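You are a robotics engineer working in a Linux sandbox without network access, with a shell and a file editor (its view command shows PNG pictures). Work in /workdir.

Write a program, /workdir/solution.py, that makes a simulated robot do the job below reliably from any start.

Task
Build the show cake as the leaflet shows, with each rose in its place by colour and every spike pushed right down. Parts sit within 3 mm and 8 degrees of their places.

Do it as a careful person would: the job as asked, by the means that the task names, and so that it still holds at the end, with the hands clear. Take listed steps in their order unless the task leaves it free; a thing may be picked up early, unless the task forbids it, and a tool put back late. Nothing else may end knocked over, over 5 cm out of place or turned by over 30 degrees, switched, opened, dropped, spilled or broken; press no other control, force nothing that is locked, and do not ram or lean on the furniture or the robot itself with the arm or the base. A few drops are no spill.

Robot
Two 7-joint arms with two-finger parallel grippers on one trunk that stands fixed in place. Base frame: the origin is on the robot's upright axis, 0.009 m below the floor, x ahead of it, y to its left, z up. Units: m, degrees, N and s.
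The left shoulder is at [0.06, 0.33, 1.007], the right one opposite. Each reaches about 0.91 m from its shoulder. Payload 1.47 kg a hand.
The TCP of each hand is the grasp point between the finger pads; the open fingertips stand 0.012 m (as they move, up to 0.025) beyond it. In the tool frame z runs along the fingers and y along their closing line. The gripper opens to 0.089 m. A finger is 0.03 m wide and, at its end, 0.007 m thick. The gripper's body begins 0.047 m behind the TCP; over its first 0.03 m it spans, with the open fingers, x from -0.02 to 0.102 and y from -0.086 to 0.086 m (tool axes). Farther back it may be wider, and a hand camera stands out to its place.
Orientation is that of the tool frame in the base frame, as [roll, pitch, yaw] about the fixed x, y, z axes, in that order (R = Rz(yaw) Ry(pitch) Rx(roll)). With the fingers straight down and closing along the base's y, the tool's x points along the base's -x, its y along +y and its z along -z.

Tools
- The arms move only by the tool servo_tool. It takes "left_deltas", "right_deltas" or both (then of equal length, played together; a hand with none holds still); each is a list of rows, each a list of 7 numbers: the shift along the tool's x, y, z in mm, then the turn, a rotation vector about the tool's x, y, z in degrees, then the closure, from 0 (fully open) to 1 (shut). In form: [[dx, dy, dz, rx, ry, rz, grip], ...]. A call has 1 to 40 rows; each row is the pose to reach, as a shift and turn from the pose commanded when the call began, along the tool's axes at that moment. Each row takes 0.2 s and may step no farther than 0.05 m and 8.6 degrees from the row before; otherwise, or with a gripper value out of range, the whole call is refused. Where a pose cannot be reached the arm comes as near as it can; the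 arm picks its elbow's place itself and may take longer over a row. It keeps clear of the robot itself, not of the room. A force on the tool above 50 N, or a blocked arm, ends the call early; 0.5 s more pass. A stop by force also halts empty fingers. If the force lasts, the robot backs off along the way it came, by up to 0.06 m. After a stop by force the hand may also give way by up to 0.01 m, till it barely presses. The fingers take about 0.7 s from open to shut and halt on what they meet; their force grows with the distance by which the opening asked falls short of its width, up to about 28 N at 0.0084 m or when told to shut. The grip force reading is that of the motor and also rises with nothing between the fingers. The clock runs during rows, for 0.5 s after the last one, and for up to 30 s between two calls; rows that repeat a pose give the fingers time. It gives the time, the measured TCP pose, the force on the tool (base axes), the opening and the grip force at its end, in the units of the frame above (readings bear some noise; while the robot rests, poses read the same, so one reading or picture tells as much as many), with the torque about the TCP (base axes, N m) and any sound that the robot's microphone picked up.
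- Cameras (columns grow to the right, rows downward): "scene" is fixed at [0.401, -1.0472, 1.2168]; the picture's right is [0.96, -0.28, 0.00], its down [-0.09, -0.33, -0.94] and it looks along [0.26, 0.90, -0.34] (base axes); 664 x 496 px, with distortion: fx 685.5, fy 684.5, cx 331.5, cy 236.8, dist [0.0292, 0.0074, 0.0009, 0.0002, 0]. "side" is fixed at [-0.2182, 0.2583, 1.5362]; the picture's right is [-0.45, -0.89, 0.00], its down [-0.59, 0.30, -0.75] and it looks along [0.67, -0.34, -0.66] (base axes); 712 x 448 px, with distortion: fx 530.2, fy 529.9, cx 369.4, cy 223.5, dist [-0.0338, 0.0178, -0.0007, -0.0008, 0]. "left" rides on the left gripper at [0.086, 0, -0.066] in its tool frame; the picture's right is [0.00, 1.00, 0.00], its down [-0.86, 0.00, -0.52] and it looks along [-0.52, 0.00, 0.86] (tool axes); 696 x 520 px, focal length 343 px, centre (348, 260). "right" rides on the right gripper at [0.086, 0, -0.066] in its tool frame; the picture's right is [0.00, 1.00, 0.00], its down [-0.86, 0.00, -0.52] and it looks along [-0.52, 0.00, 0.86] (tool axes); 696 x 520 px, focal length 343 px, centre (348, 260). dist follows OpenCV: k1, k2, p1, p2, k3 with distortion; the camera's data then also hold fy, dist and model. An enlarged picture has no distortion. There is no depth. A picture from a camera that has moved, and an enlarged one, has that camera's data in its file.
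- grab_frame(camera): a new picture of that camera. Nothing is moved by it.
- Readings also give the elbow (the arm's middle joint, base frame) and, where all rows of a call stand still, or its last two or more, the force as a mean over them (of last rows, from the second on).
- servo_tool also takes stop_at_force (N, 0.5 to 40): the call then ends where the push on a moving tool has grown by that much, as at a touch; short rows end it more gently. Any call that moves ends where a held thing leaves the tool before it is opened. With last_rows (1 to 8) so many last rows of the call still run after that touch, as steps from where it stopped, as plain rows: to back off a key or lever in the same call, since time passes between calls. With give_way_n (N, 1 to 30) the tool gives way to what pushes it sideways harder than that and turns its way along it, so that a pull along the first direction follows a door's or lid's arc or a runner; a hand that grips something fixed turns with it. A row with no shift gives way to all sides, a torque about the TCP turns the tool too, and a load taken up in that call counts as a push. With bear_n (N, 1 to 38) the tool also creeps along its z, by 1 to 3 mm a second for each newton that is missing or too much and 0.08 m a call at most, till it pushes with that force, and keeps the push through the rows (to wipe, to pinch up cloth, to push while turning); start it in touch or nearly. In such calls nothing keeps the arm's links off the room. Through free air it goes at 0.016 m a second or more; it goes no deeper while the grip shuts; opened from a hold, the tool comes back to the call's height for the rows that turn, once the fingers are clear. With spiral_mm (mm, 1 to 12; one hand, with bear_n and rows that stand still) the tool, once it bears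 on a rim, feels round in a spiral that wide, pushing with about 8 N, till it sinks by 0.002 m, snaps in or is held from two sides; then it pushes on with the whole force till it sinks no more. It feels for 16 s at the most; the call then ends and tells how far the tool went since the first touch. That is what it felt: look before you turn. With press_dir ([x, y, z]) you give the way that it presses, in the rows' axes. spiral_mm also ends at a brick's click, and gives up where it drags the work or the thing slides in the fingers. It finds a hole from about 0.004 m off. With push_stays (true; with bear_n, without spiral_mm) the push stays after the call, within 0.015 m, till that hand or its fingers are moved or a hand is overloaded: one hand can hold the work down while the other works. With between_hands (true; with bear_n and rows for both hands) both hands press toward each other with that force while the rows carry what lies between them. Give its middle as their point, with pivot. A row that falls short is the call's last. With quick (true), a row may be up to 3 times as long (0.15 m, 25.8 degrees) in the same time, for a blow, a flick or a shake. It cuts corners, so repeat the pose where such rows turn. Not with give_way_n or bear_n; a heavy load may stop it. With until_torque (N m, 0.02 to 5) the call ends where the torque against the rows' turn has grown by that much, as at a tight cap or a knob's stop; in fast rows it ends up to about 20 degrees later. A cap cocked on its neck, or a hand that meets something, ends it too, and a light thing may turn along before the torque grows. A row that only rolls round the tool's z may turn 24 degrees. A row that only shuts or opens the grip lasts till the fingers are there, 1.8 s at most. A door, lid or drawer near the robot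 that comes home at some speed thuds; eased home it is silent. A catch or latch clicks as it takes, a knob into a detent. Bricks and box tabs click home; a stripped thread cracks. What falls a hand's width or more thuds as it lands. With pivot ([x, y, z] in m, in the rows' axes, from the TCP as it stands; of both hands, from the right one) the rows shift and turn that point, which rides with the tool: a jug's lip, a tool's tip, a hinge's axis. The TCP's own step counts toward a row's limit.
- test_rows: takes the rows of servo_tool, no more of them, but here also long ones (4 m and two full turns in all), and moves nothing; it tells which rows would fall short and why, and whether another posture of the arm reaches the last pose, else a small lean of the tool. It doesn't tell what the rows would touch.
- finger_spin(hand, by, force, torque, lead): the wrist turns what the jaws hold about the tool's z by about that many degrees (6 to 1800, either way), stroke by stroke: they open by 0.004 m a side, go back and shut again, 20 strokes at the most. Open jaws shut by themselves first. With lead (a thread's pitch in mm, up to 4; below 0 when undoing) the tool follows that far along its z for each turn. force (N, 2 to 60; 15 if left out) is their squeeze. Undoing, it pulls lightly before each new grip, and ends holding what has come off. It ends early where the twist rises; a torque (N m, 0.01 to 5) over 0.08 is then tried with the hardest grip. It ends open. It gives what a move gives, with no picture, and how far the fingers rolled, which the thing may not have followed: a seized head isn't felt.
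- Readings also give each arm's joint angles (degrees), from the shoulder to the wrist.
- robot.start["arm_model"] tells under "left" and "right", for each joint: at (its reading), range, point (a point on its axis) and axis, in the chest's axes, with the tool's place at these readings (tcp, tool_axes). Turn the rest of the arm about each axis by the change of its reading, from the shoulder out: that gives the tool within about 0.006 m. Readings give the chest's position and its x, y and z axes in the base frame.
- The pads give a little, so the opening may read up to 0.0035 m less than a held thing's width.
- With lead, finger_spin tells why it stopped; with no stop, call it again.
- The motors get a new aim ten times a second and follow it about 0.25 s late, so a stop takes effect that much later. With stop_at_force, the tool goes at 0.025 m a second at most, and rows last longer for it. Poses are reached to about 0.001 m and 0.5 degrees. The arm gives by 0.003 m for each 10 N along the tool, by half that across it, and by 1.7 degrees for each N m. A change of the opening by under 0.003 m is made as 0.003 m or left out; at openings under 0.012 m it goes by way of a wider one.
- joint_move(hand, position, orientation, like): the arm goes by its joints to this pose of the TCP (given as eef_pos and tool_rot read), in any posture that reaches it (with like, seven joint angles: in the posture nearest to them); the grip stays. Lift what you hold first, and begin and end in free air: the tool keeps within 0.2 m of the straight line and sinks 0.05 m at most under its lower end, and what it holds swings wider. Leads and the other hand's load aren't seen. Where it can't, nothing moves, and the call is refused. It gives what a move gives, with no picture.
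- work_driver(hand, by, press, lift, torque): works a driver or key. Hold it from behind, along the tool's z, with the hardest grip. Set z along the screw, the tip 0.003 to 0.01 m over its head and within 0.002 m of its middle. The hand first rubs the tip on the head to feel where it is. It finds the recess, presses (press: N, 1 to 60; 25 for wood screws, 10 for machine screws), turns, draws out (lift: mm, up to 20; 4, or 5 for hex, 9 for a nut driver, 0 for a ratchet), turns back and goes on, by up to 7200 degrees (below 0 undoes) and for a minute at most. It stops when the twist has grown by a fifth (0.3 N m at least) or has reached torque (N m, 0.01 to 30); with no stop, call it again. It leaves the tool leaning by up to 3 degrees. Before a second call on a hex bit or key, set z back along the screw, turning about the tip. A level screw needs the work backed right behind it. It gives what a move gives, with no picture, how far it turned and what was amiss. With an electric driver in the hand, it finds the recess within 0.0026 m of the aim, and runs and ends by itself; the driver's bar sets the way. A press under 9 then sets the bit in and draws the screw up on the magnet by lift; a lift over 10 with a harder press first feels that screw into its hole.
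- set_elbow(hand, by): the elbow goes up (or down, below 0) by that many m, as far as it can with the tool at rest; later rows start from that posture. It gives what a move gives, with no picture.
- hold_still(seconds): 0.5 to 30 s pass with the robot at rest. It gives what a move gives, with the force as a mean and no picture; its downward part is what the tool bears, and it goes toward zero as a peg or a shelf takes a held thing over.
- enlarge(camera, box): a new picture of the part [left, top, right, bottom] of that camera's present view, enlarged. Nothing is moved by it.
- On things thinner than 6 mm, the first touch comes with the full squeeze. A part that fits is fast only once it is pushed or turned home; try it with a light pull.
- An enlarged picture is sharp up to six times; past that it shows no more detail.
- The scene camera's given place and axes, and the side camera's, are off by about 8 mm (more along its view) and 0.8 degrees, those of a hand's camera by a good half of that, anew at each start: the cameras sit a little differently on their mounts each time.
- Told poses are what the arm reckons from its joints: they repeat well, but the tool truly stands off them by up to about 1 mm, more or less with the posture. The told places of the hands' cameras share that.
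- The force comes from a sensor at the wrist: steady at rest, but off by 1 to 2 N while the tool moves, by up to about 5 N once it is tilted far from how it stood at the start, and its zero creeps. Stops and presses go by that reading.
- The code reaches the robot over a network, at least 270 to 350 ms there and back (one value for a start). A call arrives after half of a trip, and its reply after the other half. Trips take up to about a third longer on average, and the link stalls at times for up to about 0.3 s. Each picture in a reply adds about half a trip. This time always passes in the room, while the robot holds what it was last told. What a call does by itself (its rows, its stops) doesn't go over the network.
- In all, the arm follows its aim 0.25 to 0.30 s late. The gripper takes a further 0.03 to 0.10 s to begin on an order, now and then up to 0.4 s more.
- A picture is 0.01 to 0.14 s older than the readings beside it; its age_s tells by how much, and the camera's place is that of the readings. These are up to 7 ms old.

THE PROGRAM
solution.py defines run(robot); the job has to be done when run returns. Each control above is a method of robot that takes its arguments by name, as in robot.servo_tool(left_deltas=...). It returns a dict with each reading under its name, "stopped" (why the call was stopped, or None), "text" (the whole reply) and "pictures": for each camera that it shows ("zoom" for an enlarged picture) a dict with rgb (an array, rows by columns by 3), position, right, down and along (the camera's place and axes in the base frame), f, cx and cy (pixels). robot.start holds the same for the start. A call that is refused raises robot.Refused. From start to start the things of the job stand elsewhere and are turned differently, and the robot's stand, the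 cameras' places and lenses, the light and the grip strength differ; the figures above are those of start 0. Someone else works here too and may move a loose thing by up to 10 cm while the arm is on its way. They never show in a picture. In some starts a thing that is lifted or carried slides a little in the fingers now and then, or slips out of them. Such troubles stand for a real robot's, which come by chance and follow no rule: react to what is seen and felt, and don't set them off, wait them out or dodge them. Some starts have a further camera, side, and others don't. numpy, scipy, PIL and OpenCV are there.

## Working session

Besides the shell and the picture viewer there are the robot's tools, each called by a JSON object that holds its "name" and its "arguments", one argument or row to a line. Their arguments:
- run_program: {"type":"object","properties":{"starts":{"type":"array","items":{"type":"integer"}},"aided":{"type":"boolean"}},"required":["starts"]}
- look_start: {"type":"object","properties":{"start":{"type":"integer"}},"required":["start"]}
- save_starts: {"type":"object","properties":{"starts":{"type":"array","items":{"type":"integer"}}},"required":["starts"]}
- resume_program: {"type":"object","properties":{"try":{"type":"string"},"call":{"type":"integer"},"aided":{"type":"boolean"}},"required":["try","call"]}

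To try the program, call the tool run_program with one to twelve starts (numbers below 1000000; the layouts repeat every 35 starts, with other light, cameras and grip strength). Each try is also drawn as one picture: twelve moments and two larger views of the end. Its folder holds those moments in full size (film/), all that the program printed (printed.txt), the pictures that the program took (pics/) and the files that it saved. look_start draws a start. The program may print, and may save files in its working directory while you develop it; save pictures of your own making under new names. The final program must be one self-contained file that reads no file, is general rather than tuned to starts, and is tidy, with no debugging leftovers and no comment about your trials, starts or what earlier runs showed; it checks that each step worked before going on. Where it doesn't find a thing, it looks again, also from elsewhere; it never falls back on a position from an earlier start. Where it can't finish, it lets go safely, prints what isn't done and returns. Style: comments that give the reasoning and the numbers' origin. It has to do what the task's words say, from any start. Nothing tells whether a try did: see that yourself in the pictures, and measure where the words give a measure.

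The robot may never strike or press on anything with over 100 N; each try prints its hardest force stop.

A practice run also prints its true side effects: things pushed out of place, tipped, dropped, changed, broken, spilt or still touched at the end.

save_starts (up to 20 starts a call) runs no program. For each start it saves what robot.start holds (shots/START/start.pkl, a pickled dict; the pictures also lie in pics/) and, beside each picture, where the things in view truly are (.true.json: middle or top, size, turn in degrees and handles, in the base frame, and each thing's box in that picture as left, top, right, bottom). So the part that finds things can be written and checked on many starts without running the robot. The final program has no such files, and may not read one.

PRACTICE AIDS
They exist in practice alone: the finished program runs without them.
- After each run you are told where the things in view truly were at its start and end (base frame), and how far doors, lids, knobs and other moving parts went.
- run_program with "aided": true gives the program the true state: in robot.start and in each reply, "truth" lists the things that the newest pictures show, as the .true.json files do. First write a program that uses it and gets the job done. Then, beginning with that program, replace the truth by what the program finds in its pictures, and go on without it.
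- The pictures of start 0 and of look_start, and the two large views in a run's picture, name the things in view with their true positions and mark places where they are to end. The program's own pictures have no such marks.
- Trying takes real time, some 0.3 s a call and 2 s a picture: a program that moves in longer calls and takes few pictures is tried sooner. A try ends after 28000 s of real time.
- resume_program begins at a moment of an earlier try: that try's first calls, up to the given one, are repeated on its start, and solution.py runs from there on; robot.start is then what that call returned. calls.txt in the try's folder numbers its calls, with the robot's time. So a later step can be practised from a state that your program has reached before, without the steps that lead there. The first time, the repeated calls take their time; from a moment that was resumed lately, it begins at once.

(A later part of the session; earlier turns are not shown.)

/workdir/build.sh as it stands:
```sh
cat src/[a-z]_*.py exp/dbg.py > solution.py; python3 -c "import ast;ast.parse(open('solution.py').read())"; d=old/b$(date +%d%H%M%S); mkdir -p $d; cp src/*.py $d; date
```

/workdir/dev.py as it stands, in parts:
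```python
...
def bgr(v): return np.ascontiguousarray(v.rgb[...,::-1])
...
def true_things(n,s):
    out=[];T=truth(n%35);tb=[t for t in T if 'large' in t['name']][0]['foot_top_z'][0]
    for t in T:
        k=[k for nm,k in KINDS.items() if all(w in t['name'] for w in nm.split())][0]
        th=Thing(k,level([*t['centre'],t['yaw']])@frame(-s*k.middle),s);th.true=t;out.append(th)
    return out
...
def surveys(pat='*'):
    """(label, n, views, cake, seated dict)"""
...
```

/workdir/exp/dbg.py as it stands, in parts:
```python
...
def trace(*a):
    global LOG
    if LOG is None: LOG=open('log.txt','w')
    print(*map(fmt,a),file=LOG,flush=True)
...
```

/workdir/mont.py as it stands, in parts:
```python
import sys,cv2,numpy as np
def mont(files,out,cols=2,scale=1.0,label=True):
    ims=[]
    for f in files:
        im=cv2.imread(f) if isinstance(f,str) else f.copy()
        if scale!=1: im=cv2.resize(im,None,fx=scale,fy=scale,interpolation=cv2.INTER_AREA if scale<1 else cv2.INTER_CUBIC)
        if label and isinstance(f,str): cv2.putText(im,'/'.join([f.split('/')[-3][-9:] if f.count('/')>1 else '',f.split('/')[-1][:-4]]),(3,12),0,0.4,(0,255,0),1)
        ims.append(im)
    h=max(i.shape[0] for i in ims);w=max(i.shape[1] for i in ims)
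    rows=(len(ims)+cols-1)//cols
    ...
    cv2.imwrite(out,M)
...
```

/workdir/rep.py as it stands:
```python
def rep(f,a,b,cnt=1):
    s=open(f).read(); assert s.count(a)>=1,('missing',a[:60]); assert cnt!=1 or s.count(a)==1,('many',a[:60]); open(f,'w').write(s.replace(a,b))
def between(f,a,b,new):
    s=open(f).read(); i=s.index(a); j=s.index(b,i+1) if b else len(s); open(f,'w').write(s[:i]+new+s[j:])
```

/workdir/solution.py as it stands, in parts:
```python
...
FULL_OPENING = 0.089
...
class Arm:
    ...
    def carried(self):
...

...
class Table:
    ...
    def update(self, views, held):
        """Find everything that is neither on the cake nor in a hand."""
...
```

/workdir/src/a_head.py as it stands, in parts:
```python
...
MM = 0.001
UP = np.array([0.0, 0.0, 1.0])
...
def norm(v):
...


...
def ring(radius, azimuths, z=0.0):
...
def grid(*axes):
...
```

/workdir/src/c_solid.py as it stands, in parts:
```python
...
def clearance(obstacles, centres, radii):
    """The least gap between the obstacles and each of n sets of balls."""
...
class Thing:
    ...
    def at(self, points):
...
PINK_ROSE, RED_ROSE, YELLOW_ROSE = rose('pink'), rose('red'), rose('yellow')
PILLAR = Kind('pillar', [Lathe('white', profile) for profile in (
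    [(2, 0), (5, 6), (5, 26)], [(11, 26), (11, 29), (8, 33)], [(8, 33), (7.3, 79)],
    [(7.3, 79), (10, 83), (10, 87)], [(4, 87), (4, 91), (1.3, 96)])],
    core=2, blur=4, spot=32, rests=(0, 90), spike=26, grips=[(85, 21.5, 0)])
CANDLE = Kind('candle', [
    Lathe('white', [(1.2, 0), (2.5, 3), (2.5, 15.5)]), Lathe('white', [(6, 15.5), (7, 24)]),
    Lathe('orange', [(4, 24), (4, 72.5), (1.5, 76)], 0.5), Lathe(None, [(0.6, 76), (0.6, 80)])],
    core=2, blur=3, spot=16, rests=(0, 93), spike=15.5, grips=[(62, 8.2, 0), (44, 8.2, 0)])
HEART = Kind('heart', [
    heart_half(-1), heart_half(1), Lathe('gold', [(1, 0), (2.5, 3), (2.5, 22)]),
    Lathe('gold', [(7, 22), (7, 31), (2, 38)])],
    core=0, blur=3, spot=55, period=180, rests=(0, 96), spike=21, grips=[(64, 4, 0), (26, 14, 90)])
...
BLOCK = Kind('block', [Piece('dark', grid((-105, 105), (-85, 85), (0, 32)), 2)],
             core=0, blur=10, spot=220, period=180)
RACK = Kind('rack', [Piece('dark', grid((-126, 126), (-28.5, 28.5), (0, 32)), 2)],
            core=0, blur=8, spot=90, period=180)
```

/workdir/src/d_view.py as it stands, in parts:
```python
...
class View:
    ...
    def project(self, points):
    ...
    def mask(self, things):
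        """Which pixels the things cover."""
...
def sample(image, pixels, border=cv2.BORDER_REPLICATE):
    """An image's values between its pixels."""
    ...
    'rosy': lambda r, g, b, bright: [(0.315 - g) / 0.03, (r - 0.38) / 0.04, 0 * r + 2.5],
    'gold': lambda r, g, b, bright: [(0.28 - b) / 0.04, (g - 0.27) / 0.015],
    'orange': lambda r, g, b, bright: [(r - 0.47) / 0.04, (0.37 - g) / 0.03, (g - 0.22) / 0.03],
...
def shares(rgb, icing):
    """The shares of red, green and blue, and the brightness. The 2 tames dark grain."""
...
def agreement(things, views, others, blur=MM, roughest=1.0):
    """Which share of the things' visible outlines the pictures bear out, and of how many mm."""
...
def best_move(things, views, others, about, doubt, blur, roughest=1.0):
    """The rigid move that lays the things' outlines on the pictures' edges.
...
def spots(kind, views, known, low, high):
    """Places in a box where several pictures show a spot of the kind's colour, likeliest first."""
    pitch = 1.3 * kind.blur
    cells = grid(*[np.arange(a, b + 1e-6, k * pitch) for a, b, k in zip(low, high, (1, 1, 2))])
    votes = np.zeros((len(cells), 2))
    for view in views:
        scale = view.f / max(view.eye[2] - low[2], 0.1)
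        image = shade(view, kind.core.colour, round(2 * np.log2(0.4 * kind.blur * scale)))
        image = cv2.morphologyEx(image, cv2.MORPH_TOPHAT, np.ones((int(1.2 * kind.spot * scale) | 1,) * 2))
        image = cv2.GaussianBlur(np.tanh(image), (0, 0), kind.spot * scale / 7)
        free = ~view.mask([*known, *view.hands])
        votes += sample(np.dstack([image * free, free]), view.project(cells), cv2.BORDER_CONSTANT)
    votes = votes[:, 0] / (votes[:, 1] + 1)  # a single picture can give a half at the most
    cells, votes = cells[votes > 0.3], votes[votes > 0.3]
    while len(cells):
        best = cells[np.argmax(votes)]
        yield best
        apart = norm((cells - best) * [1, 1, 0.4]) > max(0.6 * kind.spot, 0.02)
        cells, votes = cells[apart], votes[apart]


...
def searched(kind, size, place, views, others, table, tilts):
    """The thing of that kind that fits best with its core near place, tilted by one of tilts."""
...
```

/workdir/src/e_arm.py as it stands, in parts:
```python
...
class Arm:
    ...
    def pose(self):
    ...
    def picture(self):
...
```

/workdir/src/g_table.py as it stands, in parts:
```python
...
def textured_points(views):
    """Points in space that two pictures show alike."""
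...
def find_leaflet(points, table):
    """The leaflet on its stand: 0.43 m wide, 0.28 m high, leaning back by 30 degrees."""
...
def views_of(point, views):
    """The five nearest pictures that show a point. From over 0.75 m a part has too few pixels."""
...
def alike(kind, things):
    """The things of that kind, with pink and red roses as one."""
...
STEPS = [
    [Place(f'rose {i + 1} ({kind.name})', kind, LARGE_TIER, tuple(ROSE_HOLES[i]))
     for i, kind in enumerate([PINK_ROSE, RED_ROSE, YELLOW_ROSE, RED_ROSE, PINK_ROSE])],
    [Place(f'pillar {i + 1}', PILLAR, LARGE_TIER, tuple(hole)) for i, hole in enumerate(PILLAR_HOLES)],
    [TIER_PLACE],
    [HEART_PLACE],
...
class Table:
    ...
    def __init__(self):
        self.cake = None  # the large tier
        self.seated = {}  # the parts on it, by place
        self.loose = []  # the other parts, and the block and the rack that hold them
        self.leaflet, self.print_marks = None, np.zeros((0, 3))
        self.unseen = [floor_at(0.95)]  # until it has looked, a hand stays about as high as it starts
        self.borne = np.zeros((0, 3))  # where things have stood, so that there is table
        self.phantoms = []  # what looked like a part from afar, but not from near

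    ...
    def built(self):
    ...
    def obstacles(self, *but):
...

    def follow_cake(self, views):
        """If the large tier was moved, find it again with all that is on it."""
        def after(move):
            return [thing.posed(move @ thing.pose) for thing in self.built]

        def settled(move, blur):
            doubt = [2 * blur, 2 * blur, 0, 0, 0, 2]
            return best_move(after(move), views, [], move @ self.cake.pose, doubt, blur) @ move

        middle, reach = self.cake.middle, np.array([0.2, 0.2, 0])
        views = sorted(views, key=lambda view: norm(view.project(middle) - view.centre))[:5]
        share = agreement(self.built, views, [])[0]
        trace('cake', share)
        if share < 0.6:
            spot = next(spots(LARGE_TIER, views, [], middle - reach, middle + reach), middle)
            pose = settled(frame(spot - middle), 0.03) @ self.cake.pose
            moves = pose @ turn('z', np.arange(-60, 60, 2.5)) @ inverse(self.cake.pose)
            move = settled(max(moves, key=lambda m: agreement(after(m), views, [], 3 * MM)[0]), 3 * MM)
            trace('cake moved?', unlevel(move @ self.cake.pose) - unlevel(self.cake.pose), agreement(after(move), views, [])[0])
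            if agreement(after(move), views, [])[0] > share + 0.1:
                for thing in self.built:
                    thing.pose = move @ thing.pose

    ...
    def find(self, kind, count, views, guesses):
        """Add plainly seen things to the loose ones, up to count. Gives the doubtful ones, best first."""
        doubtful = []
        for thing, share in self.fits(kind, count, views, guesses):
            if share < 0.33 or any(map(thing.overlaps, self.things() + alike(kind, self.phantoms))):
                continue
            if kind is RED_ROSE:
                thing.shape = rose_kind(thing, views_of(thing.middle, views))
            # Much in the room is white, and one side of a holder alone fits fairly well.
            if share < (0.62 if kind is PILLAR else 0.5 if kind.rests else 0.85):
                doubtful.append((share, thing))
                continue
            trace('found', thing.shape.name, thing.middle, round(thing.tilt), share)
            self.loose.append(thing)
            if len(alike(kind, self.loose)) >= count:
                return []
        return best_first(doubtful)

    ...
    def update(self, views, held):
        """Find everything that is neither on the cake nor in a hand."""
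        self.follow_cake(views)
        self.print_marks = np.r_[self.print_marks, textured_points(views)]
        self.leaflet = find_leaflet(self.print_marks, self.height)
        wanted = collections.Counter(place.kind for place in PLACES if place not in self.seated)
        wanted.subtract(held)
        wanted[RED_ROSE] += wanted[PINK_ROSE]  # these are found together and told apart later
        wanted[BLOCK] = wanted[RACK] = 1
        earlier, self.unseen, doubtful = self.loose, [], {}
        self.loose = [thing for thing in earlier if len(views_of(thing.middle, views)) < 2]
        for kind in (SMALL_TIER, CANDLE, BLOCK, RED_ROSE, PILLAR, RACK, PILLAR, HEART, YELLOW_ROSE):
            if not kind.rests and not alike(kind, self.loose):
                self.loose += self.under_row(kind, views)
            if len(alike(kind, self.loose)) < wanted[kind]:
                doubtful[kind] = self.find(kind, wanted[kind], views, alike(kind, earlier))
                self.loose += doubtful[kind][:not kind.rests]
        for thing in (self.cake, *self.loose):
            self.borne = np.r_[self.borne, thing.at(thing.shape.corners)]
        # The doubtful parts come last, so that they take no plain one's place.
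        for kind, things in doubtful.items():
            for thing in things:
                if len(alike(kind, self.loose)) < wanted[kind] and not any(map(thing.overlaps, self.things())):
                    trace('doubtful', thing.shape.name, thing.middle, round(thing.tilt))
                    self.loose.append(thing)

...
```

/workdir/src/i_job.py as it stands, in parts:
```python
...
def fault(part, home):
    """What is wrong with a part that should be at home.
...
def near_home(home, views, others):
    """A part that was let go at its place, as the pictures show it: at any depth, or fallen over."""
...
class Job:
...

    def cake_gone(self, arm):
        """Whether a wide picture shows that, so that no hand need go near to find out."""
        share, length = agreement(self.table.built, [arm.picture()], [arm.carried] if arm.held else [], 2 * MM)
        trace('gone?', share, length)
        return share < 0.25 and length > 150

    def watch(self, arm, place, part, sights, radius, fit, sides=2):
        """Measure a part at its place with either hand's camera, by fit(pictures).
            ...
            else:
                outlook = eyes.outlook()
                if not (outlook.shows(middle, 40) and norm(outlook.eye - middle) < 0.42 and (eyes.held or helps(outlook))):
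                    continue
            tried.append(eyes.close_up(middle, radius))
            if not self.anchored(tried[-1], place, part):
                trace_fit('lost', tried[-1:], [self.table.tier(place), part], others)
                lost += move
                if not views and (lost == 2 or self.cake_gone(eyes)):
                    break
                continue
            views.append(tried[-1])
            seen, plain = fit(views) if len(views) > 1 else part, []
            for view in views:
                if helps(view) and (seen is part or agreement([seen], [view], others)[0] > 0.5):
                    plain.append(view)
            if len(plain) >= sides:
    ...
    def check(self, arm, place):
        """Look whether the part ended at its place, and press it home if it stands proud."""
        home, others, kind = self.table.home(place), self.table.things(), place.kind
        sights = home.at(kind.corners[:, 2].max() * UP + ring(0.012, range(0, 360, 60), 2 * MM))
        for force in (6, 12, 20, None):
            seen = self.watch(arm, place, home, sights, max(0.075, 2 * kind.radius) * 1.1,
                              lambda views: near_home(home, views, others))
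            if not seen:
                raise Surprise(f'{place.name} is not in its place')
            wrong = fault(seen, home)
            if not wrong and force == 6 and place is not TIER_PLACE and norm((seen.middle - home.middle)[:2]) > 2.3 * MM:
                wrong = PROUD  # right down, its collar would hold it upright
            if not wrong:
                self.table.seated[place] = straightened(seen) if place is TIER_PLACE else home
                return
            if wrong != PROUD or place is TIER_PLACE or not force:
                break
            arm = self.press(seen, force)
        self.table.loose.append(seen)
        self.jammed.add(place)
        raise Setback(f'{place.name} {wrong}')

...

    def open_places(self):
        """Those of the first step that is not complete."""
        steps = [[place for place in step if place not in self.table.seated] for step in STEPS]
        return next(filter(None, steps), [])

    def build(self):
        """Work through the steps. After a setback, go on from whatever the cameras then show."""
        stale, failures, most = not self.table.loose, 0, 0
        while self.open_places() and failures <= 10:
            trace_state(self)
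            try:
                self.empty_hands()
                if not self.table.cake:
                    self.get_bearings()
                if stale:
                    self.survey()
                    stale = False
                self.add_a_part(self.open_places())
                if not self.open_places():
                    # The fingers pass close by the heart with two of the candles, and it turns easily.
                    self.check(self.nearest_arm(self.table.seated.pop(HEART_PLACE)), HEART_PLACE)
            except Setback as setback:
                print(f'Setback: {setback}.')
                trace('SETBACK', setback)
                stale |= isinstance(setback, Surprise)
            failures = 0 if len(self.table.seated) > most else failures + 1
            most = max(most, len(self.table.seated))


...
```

View /workdir/v/a.jpg

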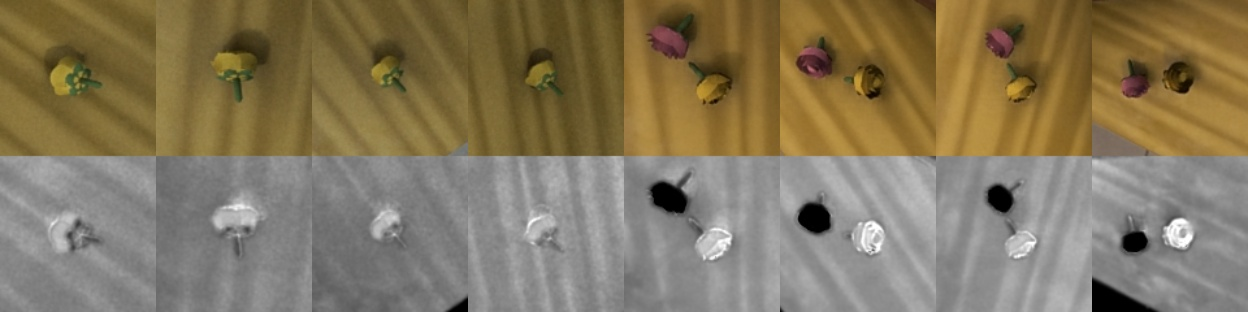

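```bash
cd /workdir && cat > t4.py <<'E'
from dev import *
for run in sorted(glob.glob('runs/01[4567]*')):
    lab,n,V,cake,seated=next(surveys(run[5:]))
    t=[t for t in true_things(n,cake.size) if t.shape is YELLOW_ROSE][0]
    W=views_of(t.middle,V)[:3]
    s=searched(YELLOW_ROSE,cake.size,t.middle,W,[],cake.pose[2,3],YELLOW_ROSE.rests);c=s.at(s.shape.core.middle*UP)
    a=np.median(np.concatenate([np.array(shares(sample(v.rgb,v.project(c+grid(*[(-.005,0,.005)]*3))),v.arm.icing['wide'])) for v in W],1),1)
    b=np.median(np.concatenate([np.array(shares(sample(v.rgb,v.project(c+ring(.03,range(0,360,10)))),v.arm.icing['wide'])) for v in W],1),1)
    sh=agreement([s],W,[],2*MM)[0]
    if b[2]<.235 or sh<.7: print(lab,a.round(2),b.round(2),round(sh,2),round(s.tilt))
E
timeout 500 python3 t4.py
```

```text
014_start11/d072 [0.57 0.37 0.07 0.35] [0.47 0.32 0.22 0.61] 0.81 2
014_start17/d077 [0.5  0.38 0.11 0.45] [0.46 0.33 0.21 0.6 ] 0.69 58
015_start12/d075 [0.57 0.36 0.07 0.35] [0.49 0.3  0.21 0.37] 0.8 10
015_start13/d075 [0.53 0.38 0.1  0.3 ] [0.48 0.31 0.22 0.36] 0.82 12
015_start41/d071 [0.52 0.36 0.12 0.3 ] [0.43 0.34 0.23 0.62] 0.83 4
015_start42/d072 [0.53 0.38 0.09 0.23] [0.48 0.34 0.19 0.53] 0.76 8
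015_start45/d071 [0.54 0.37 0.09 0.25] [0.44 0.35 0.2  0.63] 0.83 5
015_start54/d074 [0.5  0.37 0.13 0.73] [0.45 0.33 0.21 0.77] 0.64 92
015_start9/d071 [0.53 0.38 0.09 0.34] [0.46 0.33 0.21 0.5 ] 0.78 0
016_start35/d071 [0.51 0.38 0.11 0.27] [0.45 0.33 0.22 0.44] 0.79 4
016_start36/d075 [0.56 0.37 0.06 0.29] [0.48 0.32 0.2  0.69] 0.84 3
016_start37/d072 [0.54 0.37 0.09 0.22] [0.46 0.31 0.23 0.34] 0.75 6
016_start40/d071 [0.58 0.36 0.06 0.24] [0.48 0.29 0.23 0.43] 0.87 3
016_start43/d071 [0.54 0.38 0.08 0.22] [0.45 0.32 0.23 0.33] 0.83 6
016_start49/d073 [0.52 0.39 0.1  0.34] [0.43 0.35 0.22 0.54] 0.73 57
016_start53/d071 [0.55 0.35 0.1  0.25] [0.46 0.34 0.19 0.49] 0.75 3
016_start79/d073 [0.54 0.38 0.08 0.35] [0.48 0.34 0.18 0.56] 0.7 59
016_start9/d071 [0.53 0.38 0.09 0.33] [0.46 0.33 0.21 0.5 ] 0.78 1
017_start44/d071 [0.52 0.38 0.1  0.33] [0.47 0.33 0.2  0.52] 0.71 3
017_start46/d073 [0.55 0.37 0.07 0.27] [0.47 0.32 0.2  0.55] 0.82 3
017_start47/d078 [0.56 0.38 0.06 0.34] [0.49 0.3  0.21 0.35] 0.83 12
017_start48/d071 [0.53 0.35 0.12 0.32] [0.47 0.3  0.23 0.38] 0.78 11
017_start50/d073 [0.49 0.37 0.13 0.74] [0.47 0.35 0.18 0.59] 0.47 117
017_start52/d077 [0.5  0.38 0.12 0.44] [0.47 0.37 0.16 0.56] 0.54 57
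017_start73/d071 [0.58 0.37 0.06 0.21] [0.45 0.33 0.22 0.46] 0.85 6
017_start74/d071 [0.58 0.36 0.06 0.2 ] [0.48 0.34 0.18 0.53] 0.77 2
017_start76/d071 [0.57 0.39 0.04 0.22] [0.46 0.36 0.18 0.55] 0.88 3
```

```bash
cd /workdir && cat > e1.py <<'E'
from rep import *
f='src/d_view.py'
rep(f,"[(0.28 - b) / 0.04, (g - 0.27) / 0.015]","[np.log(0.28 / b) / 0.15, (g - 0.27) / 0.015]")
rep(f,'''        image = cv2.morphologyEx(image, cv2.MORPH_TOPHAT''','''        free = ~view.mask([*known, *view.hands])
        if kind.core.colour == 'gold':  # or any narrow strip of a yellow table would be a spot
            image = np.maximum(image, np.percentile(image, 80))
        image = cv2.morphologyEx(image, cv2.MORPH_TOPHAT''')
rep(f,'''        free = ~view.mask([*known, *view.hands])
        votes''','''        votes''')
E
python3 e1.py; cat > t4.py <<'E'
from dev import *
for run in sys.argv[1:]:
  for lab,n,V,cake,seated in surveys(run):
    if any(p.kind is YELLOW_ROSE for p in seated): continue
    TT=true_things(n,cake.size);t=[t for t in TT if t.shape is YELLOW_ROSE][0]
    o=cake.pose[:3,3];known=[x for x in TT if x is not t]
    S=list(itertools.islice(spots(YELLOW_ROSE,V,known,o+(-.32,-.68,.006),o+(.4,.68,.055)),12))
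    r=[i for i,s in enumerate(S) if norm((s-t.middle)[:2])<.025]
    W=views_of(t.middle,V)
    s=searched(YELLOW_ROSE,cake.size,S[r[0]] if r else t.middle,W,[],cake.pose[2,3],YELLOW_ROSE.rests)
    print(lab[4:],r[:1],len(S),round(agreement([s],W,[],2*MM)[0],2),round(s.tilt),end=' | ')
E
timeout 500 python3 t4.py '017_start5[02]' '015_start54' '016_start79' '017_start7[46]'
```

```text
start50/d073 [0] 12 0.53 123 | start50/d243 [0] 12 0.55 131 | start50/d277 [2] 12 0.5 133 | start50/d311 [0] 12 0.56 132 | start50/d345 [3] 12 0.56 136 | start50/d387 [1] 12 0.56 124 | start50/d425 [4] 12 0.54 136 | start50/d459 [0] 12 0.52 135 | start50/d493 [0] 12 0.58 140 | start50/d535 [1] 12 0.59 136 | start52/d077 [5] 12 0.66 57 | start52/d235 [0] 12 0.71 14 | start52/d269 [0] 12 0.63 62 | start52/d303 [0] 12 0.67 57 | start52/d337 [3] 12 0.63 58 | start52/d371 [0] 12 0.64 59 | start54/d074 [0] 12 0.66 92 | start79/d073 [0] 12 0.84 11 | start74/d071 [0] 12 0.79 6 | start76/d071 [0] 12 0.89 2 | 
```

```bash
cd /workdir && cat > t4.py <<'E'
from dev import *
ims=[]
for run in sys.argv[1:]:
  for lab,n,V,cake,seated in surveys(run):
    if any(p.kind is YELLOW_ROSE for p in seated): continue
    TT=true_things(n,cake.size);t=[t for t in TT if t.shape is YELLOW_ROSE][0]
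    o=cake.pose[:3,3];known=[x for x in TT if x is not t]+[find_leaflet(textured_points(V),o[2])]
    S=list(itertools.islice(spots(YELLOW_ROSE,V,known,o+(-.32,-.68,.006),o+(.4,.68,.055)),12))
    r=[i for i,s in enumerate(S) if norm((s-t.middle)[:2])<.025]
    print(lab[4:],r[:1],end=' | ')
    for p in S[:r[0] if r else 5][:2]:
        col=[]
        for v in (views_of(p,V)*3)[:3]:
            u=v.project(p).astype(int);col.append(cv2.copyMakeBorder(bgr(v),50,50,50,50,0)[u[1]:u[1]+100,u[0]:u[0]+100])
        if col: ims.append(np.vstack(col))
if ims: cv2.imwrite('v/a.jpg',np.hstack(ims[:12]))
E
timeout 500 python3 t4.py '017_start5[02]'
```

```text
start50/d073 [0] | start50/d243 [0] | start50/d277 [2] | start50/d311 [0] | start50/d345 [3] | start50/d387 [1] | start50/d425 [4] | start50/d459 [0] | start50/d493 [0] | start50/d535 [1] | start52/d077 [9] | start52/d235 [0] | start52/d269 [0] | start52/d303 [0] | start52/d337 [3] | start52/d371 [0] | 
```

View /workdir/v/a.jpg

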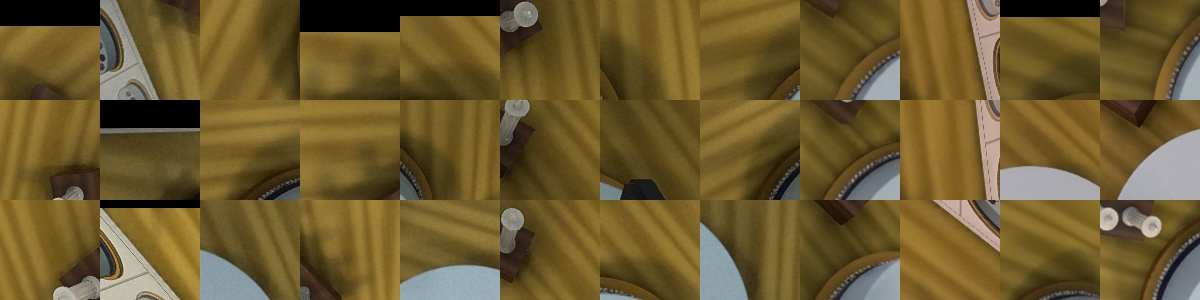

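```bash
cd /workdir && cat > e1.py <<'E'
from rep import *
f='src/d_view.py'
between(f,"        if kind.core.colour == 'gold'","        votes +=",'''        if kind.core.colour == 'gold':
            # A narrow strip of a yellow table must not pass: it takes a spot that is yellower than all round it.
            steps = np.int32(ring(0.65 * kind.spot * scale, range(0, 360, 45))[:, :2])
            ground = np.sort([np.roll(image, step, (0, 1)) for step in steps], 0)[-2]
        else:
            ground = cv2.morphologyEx(image, cv2.MORPH_OPEN, np.ones((int(1.2 * kind.spot * scale) | 1,) * 2))
        image = cv2.GaussianBlur(np.tanh(np.maximum(image - ground, 0)), (0, 0), kind.spot * scale / 7)
''')
E
python3 e1.py; timeout 500 python3 t4.py '017_start5[02]'; echo;  (timeout 400 python3 tf.py '017_start50' '017_start7*' > o1.txt 2>&1 &) ; timeout 400 python3 tf.py '017_start52' '017_start4*' '015_start54' > o2.txt 2>&1; sleep 20; cat o1.txt o2.txt | sed 's/leaf \[[0-9]*\]//; s/ DOUBT MISS EXTRA$//' | cut -c5-150
```

```text
start50/d073 [0] | start50/d243 [0] | start50/d277 [0] | start50/d311 [0] | start50/d345 [0] | start50/d387 [0] | start50/d425 [0] | start50/d459 [0] | start50/d493 [0] | start50/d535 [0] | start52/d077 [0] | start52/d235 [0] | start52/d269 [0] | start52/d303 [0] | start52/d337 [0] | start52/d371 [0] | 
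start50/d073 t34  sma76 can50 blo95 red61 pin60 pil81 hea61 yel53 DOUBT MISS candle EXTRA ('candle', array([ 0.585, -0.008,  1.014]))
start50/d243 t8  sma82 can57 pil85 hea53 yel54
start50/d277 t14  sma80 can51 pil77 hea59 DOUBT yellow rose MISS EXTRA
start50/d311 t8  sma79 can53 pil84 hea71 yel56
start50/d345 t9  sma77 can56 pil75 hea70 yel56
start50/d387 t40  sma77 can51 blo94 pil70 hea52 yel56 DOUBT candle MISS candle EXTRA ('candle', array([ 0.631, -0.018,  1.012]))
start50/d425 t42  sma80 can55 blo90 pil85 hea53 yel52 DOUBT candle MISS EXTRA
start50/d459 t31  sma80 can54 pil78 hea55 DOUBT yellow rose MISS EXTRA
start50/d493 t15  sma80 can55 pil83 hea64 yel58
start50/d535 t17  sma74 can57 pil77 hea71 yel58
start73/d071 t18  sma79 can64 red67 pin63 pil85 hea86 yel84
start74/d071 t19  sma68 can56 pin64 red72 pil82 hea88 yel78
start74/d175 t15  sma68 can57 pin64 red69 pil82 hea92 DOUBT MISS red rose EXTRA ('red rose', array([ 0.427, -0.205,  0.751]))
start76/d071 t17  sma70 can60 pin60 red70 pil83 hea59 yel88
start78/d072 t21  sma73 can66 pin64 red71 pil85 hea84 yel85
start52/d077 t12  sma69 can65 pin63 red69 pil79 hea95 yel65
start52/d235 t8  sma72 can65 pil70 hea94 yel71
start52/d269 t6  sma71 can67 pil67 hea89 yel63
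start52/d303 t58  sma67 can62 pil63 hea86 yel66 DOUBT pillar pillar pillar MISS EXTRA
start52/d337 t9  sma72 can63 pil66 hea93 yel63
start52/d371 t6  sma63 can65 pil78 hea87 yel63
start44/d071 t10  sma72 can70 red52 pin67 pil83 hea78 yel75
start44/d473 t286  can71 hea78 DOUBT MISS small tier EXTRA
```

```bash
cd /workdir && for s in 44 47 74; do echo == $s; grep -v "^      #\|spot\|^found\|^state\|slid" runs/017_start$s/log.txt | awk '/plan the small tier/{f=1} f{print} /plan the heart/{exit}' | cut -c1-130 | head -34; done; grep -h "gone?" runs/017*/log.txt | sort | cut -c7-16 | tr '\n' ';'
```

```text
== 44
plan the small tier left [0.446 0.322 0.781] tilt0 cost 0.10 beta0 lean0 open 30.04
last @409 small tier l:0.71/466 [0.4 -0.1 -0.0]
   anchor left [0.0 -0.0 0.0] 0.00 0
lost @417 small tier l:0.52/96
gone? 0.75 290.35
   anchor right [0.487 -0.008 0.817] 0.79 239
   anchor right [-0.1 0.4 0.6] 0.71 264
   anchor right [-0.2 0.0 0.4] 0.68 238
   anchor right [-0.2 0.2 0.4] 0.71 173
held @432 small tier r:0.61/326 r:0.58/334 r:0.56/360 r:0.71/371 [0.4 0.9 0.1] 0.78 0.50
   depth 9.17 of 10.42 [0.0 -0.5] [0.0 -0.1 -0.7]
   anchor left [0.0 0.0 -0.0] 0.00 0
lost @438 small tier l:0.66/100
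gone? 0.24 1276.58
SETBACK the cake is not where it was seen
cake 0.39
cake moved? [-0.0 -0.0 -0.0 -0.2] 0.39
leaflet [0.800 0.056 0.733] 302 178.10 581.62 26.48
SETBACK the part for the small tier is nowhere to be seen
cake 0.42
cake moved? [-0.0 -0.0 0.0 0.0] 0.43
leaflet [0.800 0.056 0.733] 314 177.90 580.12 27.78
inspect @512 small tier l:0.67/476 l:0.74/434 [-0.2 0.1 -1.5] 0.91 0.50
   anchor left [0.7 0.1 1.3] 0.73 103
   anchor right [0.1 -0.0 -0.1] 0.78 51
check @515 small tier l:0.72/435 r:0.72/431 [0.3 0.0 -0.2] 0.08 0.69
inspect @521 heart l:0.85/175 l:0.88/162 [0.1 -0.6 0.9] 3.19 0.27
plan the heart left [0.668 0.455 0.785] tilt0 cost 0.01 beta0 lean0 open 15.19
== 47
plan the small tier left [0.401 0.227 0.772] tilt0 cost 0.10 beta0 lean0 open 29.44
last @374 small tier l:0.66/463 [0.3 0.5 -0.0]
   anchor left [0.0 -0.0 -0.0] 0.00 0
lost @382 small tier l:0.52/92
gone? 0.76 68.00
   anchor right [0.4 0.2 0.5] 0.63 199
   anchor right [-0.3 0.9 3.1] 0.51 214
   anchor right [0.2 0.4 0.5] 0.62 242
   anchor right [0.6 0.8 -0.1] 0.68 261
held @393 small tier r:0.60/344 r:0.42/338 r:0.78/387 r:0.61/374 [0.1 1.0 -2.7] 2.71 2.64
   anchor left [-0.9 0.2 0.6] 0.64 8
lost @399 small tier l:0.58/84
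gone? 0.79 72.49
   anchor right [0.8 0.4 1.4] 0.65 165
   anchor right [0.3 0.9 0.2] 0.68 246
   anchor right [0.3 0.2 -0.4] 0.59 187
   anchor right [0.414 0.470 0.834] 0.62 236
held @418 small tier r:0.58/371 r:0.71/397 r:0.63/387 r:0.72/411 [0.5 -1.2 -10.6] 1.34 1.51
   anchor left [-0.0 0.0 -0.0] 0.00 0
lost @423 small tier l:0.48/92
gone? 0.61 78.29
   anchor right [0.5 0.5 -0.0] 0.63 125
   anchor right [0.4 -0.0 0.1] 0.75 211
   anchor right [1.0 1.0 -0.1] 0.73 261
   anchor right [0.3 0.8 0.3] 0.76 247
held @432 small tier r:0.69/394 r:0.70/407 r:0.72/400 r:0.69/397 [0.0 0.3 -0.5] 0.40 0.57
   depth 10.13 of 10.12 [0.3 -0.1] [0.5 0.3 -1.6]
   anchor left [-0.0 -0.0 -0.0] 0.00 0
lost @438 small tier l:0.49/112
gone? 0.09 1193.96
SETBACK the cake is not where it was seen
cake 0.38
cake moved? [-0.0 -0.0 0.0 0.3] 0.41
leaflet [0.642 -0.000 0.726] 399 109.19 510.51 28.68
== 74
plan the small tier left [0.500 0.331 0.782] tilt0 cost 0.10 beta0 lean0 open 29.10
last @416 small tier l:0.64/441 [0.3 -0.2 -0.0]
   anchor left [-1.2 1.2 0.9] 0.65 26
   anchor right [-0.1 0.0 -0.0] 0.81 209
   anchor right [-0.5 0.2 -0.4] 0.77 209
   anchor right [-0.5 0.4 -1.2] 0.63 372
   anchor right [-0.3 0.9 -0.4] 0.74 282
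held @432 small tier l:0.60/384 r:0.62/334 r:0.69/360 r:0.53/359 r:0.66/363 [-0.0 1.6 -0.9] 1.05 -0.26
   depth 9.20 of 9.95 [-0.4 0.1] [0.2 0.3 -1.9]
   anchor left [-1.3 0.5 0.9] 0.66 16
   anchor right [-0.3 1.0 -0.5] 0.77 312
   anchor right [0.8 0.8 3.2] 0.65 104
check @442 small tier l:0.71/434 r:0.36/417 r:0.61/449 [0.5 -0.5 2.8] 0.37 -0.29
SETBACK the small tier stands proud
inspect @447 small tier l:0.62/455 l:0.72/469 [-0.4 -0.2 -3.5] 0.37 0.33
   anchor left [-0.2 0.6 -0.3] 0.79 51
   anchor right [-0.7 -0.3 -0.7] 0.70 39
check @450 small tier l:0.74/469 r:0.70/434 [-0.3 -0.2 -0.5] 0.38 -0.03
inspect @456 heart l:0.85/179 l:0.90/161 [-0.0 -0.5 1.7] 3.81 0.71
plan the heart left [0.682 0.431 0.786] tilt0 cost 0.00 beta0 lean0 open 14.98
0.09 1193.;0.24 1276.;0.27 1369.;0.28 1278.;0.32 1280.;0.37 1257.;0.40 1295.;0.41 968.4;0.42 136.0;0.44 194.2;0.48 1297.;0.61 231.1;0.61 78.29;0.66 383.3;0.66 439.9;0.71 358.4;0.72 433.2;0.72 656.0;0.73 785.4;0.75 290.3;0.76 68.00;0.76 770.3;0.77 430.7;0.79 72.49;0.84 375.1;
```

```bash
cd /workdir && grep -H "heart" runs/017*/log.txt | grep "held\|check" | sed 's/runs.017_start//; s/.log.txt//' | awk '{print $1,$(NF-1),$NF}' | tr '\n' ';'; echo; grep -h "heart" runs/017_start50/log.txt | grep "held\|check\|plan\|inspect"; cat > t4.py <<'E'
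from dev import *
import re
for f in sorted(glob.glob('runs/01[567]*/log.txt')):
    n=int(f.split('start')[1].split('/')[0]);TT=true_things(n,1.)
    lo={};hi={}
    for l in open(f):
        m=re.match(r'   spot (candle|pillar|heart) \[(.*)\] (\d+) (\S+) (\d+)',l)
        if m and int(m[5])>100:
            p=np.array(m[2].split(),float);sh=float(m[4])
            d=min(norm(t.middle-p) for t in TT if t.shape.name==m[1])
            if d>.03 and sh>.36: print(f[5:-8],l.strip())
E
timeout 200 python3 t4.py | sort -u | head -24
```

```text
44:held 0.05 0.03;44:check 2.16 0.25;44:check 2.38 3.48;46:held 0.61 -0.14;46:check 0.12 0.62;46:check 1.29 -0.39;47:held 0.47 0.04;47:check 2.18 -0.67;47:check 2.48 -0.67;48:held 0.25 -0.04;48:check 1.66 0.53;48:check 0.71 -0.15;50:held 0.18 -0.13;50:check 1.88 -0.62;50:check 1.79 -2.54;52:held 0.08 0.14;52:check 0.83 -0.49;52:check 1.39 -0.37;73:held 0.21 0.17;73:check 1.60 -0.32;73:check 2.10 0.05;74:held 0.57 0.15;74:check 0.80 -0.90;74:check 1.90 0.21;76:held 0.87 -0.08;76:check 1.01 0.77;76:check 2.45 -0.23;78:held 0.15 -0.06;78:check 0.38 0.68;78:check 1.19 -0.50;
inspect @764 heart l:0.70/183 l:0.65/151 [1.0 -0.2 -0.1] 0.02 0.92
plan the heart left [0.579 0.383 0.775] tilt0 cost 0.14 beta0 lean0 open 15.13
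held @778 heart l:0.89/138 r:0.86/124 [1.8 -2.0 0.2] 0.18 -0.13
check @788 heart r:0.67/160 r:0.84/146 [1.124 -0.361 0.924] 1.88 -0.62
check @994 heart r:0.52/148 l:0.44/149 l:0.89/186 [0.7 -0.4 0.2] 1.79 -2.54
016_start43 spot heart [0.625 -0.436 0.745] 35 0.45 432
016_start53 spot candle [0.583 -0.010 0.999] 48 0.37 229
016_start53 spot candle [0.599 -0.010 0.986] 129 0.38 219
016_start53 spot candle [0.600 -0.011 0.986] 129 0.38 213
016_start53 spot candle [0.613 -0.012 1.010] 28 0.46 102
016_start53 spot candle [0.614 -0.012 1.011] 28 0.43 108
016_start53 spot candle [0.630 -0.309 0.728] 76 0.37 798
017_start50 spot candle [0.557 0.365 0.746] 91 0.37 958
017_start50 spot candle [0.574 0.342 0.743] 66 0.38 915
017_start50 spot candle [0.585 -0.008 1.014] 117 0.50 332
017_start50 spot candle [0.585 0.324 0.745] 94 0.37 944
017_start50 spot candle [0.587 -0.008 1.011] 109 0.43 377
017_start50 spot candle [0.593 -0.024 1.006] 37 0.37 294
017_start50 spot candle [0.595 0.310 0.743] 78 0.38 931
017_start50 spot candle [0.595 0.310 0.744] 78 0.38 930
017_start50 spot candle [0.597 0.307 0.745] 87 0.37 921
017_start50 spot candle [0.603 0.298 0.743] 70 0.38 850
017_start50 spot candle [0.631 -0.018 1.012] 107 0.51 201
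017_start52 spot pillar [0.212 -0.416 0.719] 86 0.38 1227
017_start52 spot pillar [0.219 -0.393 0.722] 86 0.38 1227
017_start52 spot pillar [0.426 -0.264 0.998] 105 0.45 404
017_start52 spot pillar [0.426 -0.270 0.999] 70 0.46 409
017_start52 spot pillar [0.426 -0.270 0.999] 72 0.47 398
017_start52 spot pillar [0.426 -0.270 0.999] 72 0.48 396
```

```bash
cd /workdir && cat > e1.py <<'E'
from rep import *
f='src/i_job.py'
between(f,"    def cake_gone","        trace('gone?'",'''    def cake_gone(self, arm, part):
        """Whether a wide picture shows that the cake has left, so that no hand need go near to find out."""
        share, length = agreement(self.table.built, [arm.picture()], [part], 2 * MM)
''')
rep(f,"self.cake_gone(eyes)","self.cake_gone(eyes, part)")
rep(f,'''            seen = self.watch(arm, place, home, sights, max(0.075, 2 * kind.radius) * 1.1,
                              lambda views: near_home(home, views, others))
''','''            seen = self.watch(arm, place, home, sights, max(0.075, 2 * kind.radius) * 1.1,
                              lambda views: near_home(home, views, others), 3 if kind is HEART else 2)
''')
between(f,"    def open_places","    def build","")
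rep(f,"self.open_places()","self.table.open_places()",0)
f='src/g_table.py'
rep(f,'''    def follow_cake(''','''    def open_places(self):
        """Those of the first step that is not complete."""
        steps = [[place for place in step if place not in self.seated] for step in STEPS]
        return next(filter(None, steps), [])

    def follow_cake(''')
rep(f,'''                doubtful[kind] = self.find(kind, wanted[kind], views, alike(kind, earlier))
''','''                doubtful[kind] = self.find(kind, wanted[kind], views, alike(kind, guesses))
''')
rep(f,'''        earlier, self.unseen, doubtful = self.loose, [], {}
        self.loose = [thing for thing in earlier if len(views_of(thing.middle, views)) < 2]
''','''        guesses, self.unseen, doubtful = [*self.loose, *self.unchecked], [], {}
        self.loose = [thing for thing in self.loose if len(views_of(thing.middle, views)) < 2]
''')
rep(f,'''        self.leaflet, self.print_marks =''','''        self.unchecked = []  # a part that was let go at its place and not seen since
        self.leaflet, self.print_marks =''')
rep(f,"best_move(after(move), views, [], move","best_move(after(move), views, self.unchecked, move")
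rep(f,"agreement(self.built, views, [])","agreement(self.built, views, self.unchecked)")
rep(f,"if agreement(after(move), views, [])[0] > share","if agreement(after(move), views, self.unchecked)[0] > share")
rep(f,'''                continue
            if kind is RED_ROSE:''','''                continue
            if clearance(self.obstacles(), thing.at(kind.corners), 0) > 0.025:  # nothing floats
                continue
            if kind is RED_ROSE:''')
rep(f,"share < (0.62 if kind is PILLAR else 0.5 if kind.rests else 0.85)","share < {PILLAR: 0.6, CANDLE: 0.45, BLOCK: 0.85, RACK: 0.85}.get(kind, 0.5)")
f='src/i_job.py'
rep(f,'''        for force in (6, 12, 20, None):
''','''        self.table.unchecked = [home]
        for force in (6, 12, 20, None):
''')
rep(f,'''            wrong = fault(seen, home)
''','''            self.table.unchecked, wrong = [], fault(seen, home)
''')
E
python3 e1.py; grep -n "def trace_resume" -A3 exp/dbg.py; cat resume.sh
```

```text
60:def trace_resume(job):
61-    if STATE:
62-        import base64;load_state(job,pickle.loads(base64.b64decode(STATE)))
# usage: sh resume.sh 010_start0 123
sh build.sh; echo "STATE='$(base64 -w0 runs/$1/d$2_state.pkl)'" >> solution.py
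```

```bash
cd /workdir && cat > hs.py <<'E'
import re,glob,sys
import numpy as np
for f in sorted(glob.glob('runs/%s/log.txt'%sys.argv[1])):
    for l in open(f):
        m=re.match(r'held .*\[(.*)\] (\S+) (\S+)',l)
        if m:
            p=np.array(m[1].split(),float)
            if np.linalg.norm(p)>4 or float(m[2])>6: print(f[5:-8],l.strip()[:130])
E
python3 hs.py '01[4567]*'
```

```text
014_start11 held @251 red rose l:0.77/48 l:0.75/53 [1.8 -2.0 -3.2] 5.74 0.08
014_start17 held @158 yellow rose l:0.79/108 l:0.83/91 [-0.1 -2.8 -2.2] 6.67 0.29
014_start17 held @445 heart r:0.83/117 l:0.95/165 [0.9 0.5 -11.9] 0.64 -0.09
015_start12 held @387 small tier r:0.61/355 r:0.63/373 r:0.64/370 [0.6 -1.0 -4.6] 0.67 1.00
015_start39 held @208 red rose l:0.74/87 l:0.77/133 [0.6 0.5 -0.4] 6.36 -0.13
015_start45 held @261 red rose r:0.66/106 l:0.79/26 l:0.72/21 l:0.82/30 [-2.2 6.8 5.6] 15.96 0.26
016_start35 held @580 candle r:0.83/129 l:0.60/131 [0.2 5.9 -0.4] 1.59 0.00
016_start35 held @591 candle r:0.83/74 l:0.69/104 [-1.2 5.9 1.2] 1.48 0.00
016_start37 held @91 yellow rose r:0.80/113 l:0.83/49 [0.190 -1.233 1.098] 6.08 -0.11
017_start46 held @230 red rose r:0.66/94 l:0.82/42 l:0.68/51 [2.8 -1.3 -3.0] 3.94 -0.01
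017_start47 held @418 small tier r:0.58/371 r:0.71/397 r:0.63/387 r:0.72/411 [0.5 -1.2 -10.6] 1.34 1.51
017_start48 held @145 red rose r:0.67/141 l:0.72/69 [0.1 -5.3 -1.0] 11.01 -1.09
017_start50 held @146 pink rose r:0.65/139 l:0.68/105 [-0.0 2.3 -3.3] 0.63 0.00
017_start50 held @564 yellow rose l:0.57/45 l:0.76/114 [0.3 -0.1 0.1] 6.32 -0.23
017_start50 held @632 pillar l:0.65/157 r:0.79/117 r:0.81/161 [-2.9 -2.9 -2.3] 2.24 0.00
017_start52 held @402 yellow rose l:0.71/61 l:0.57/129 [-1.7 1.0 -4.5] 0.54 0.00
017_start74 held @90 pink rose r:0.62/122 l:0.71/57 [-1.5 -0.6 -4.5] 0.71 0.00
017_start74 held @262 red rose l:0.74/93 l:0.74/132 [-3.5 1.6 -1.3] 0.20 0.00
017_start74 held @678 candle l:0.91/102 l:0.54/110 [-1.9 2.7 -3.3] 0.20 0.00
017_start76 held @160 pink rose l:0.71/93 l:0.82/24 [0.1 -3.8 -2.6] 26.84 -2.21
017_start78 held @464 candle r:0.73/80 l:0.83/81 [-1.0 -1.3 4.1] 1.35 0.00
017_start78 held @600 candle r:0.56/37 l:0.84/130 l:0.84/81 [-1.3 -1.3 3.9] 0.48 0.00
```

```bash
cd /workdir && cat > exp/inj.py <<'E'

_tc=trace_call;INJ={}
def trace_call(arm,name,args,reply):
    _tc(arm,name,args,reply)
    if not INJ:
        d=np.random.default_rng(int(abs(arm.robot.start['pictures']['scene']['position'][0])*1e6))
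        INJ.update(n=0,plan={k:int(d.integers(1,6)) for k in ('red rose','pillar','heart','candle')})
    INJ['n']=INJ['n']+1 if arm.held else (INJ['n'] if arm.other.held else 0)
    if arm.held and INJ['plan'].get(arm.held.shape.name,99)<=INJ['n']:
        del INJ['plan'][arm.held.shape.name];trace('INJECT drop',arm.held.shape.name,arm.carried.middle)
        c=float(1-(arm.opening+.012)/FULL_OPENING)
        for k in (c,1.): arm.readings.update(arm.robot.servo_tool(**{arm.side+'_deltas':[[0]*6+[k]]*3}))
E
sh build.sh; cat exp/inj.py >> solution.py; timeout 100 python3 tf.py 017_start46
```

```text
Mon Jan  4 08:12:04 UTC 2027
017_start46/d073 t8 leaf [33] sma77 can61 red68 pin64 pil79 hea89 yel79 DOUBT MISS EXTRA
```

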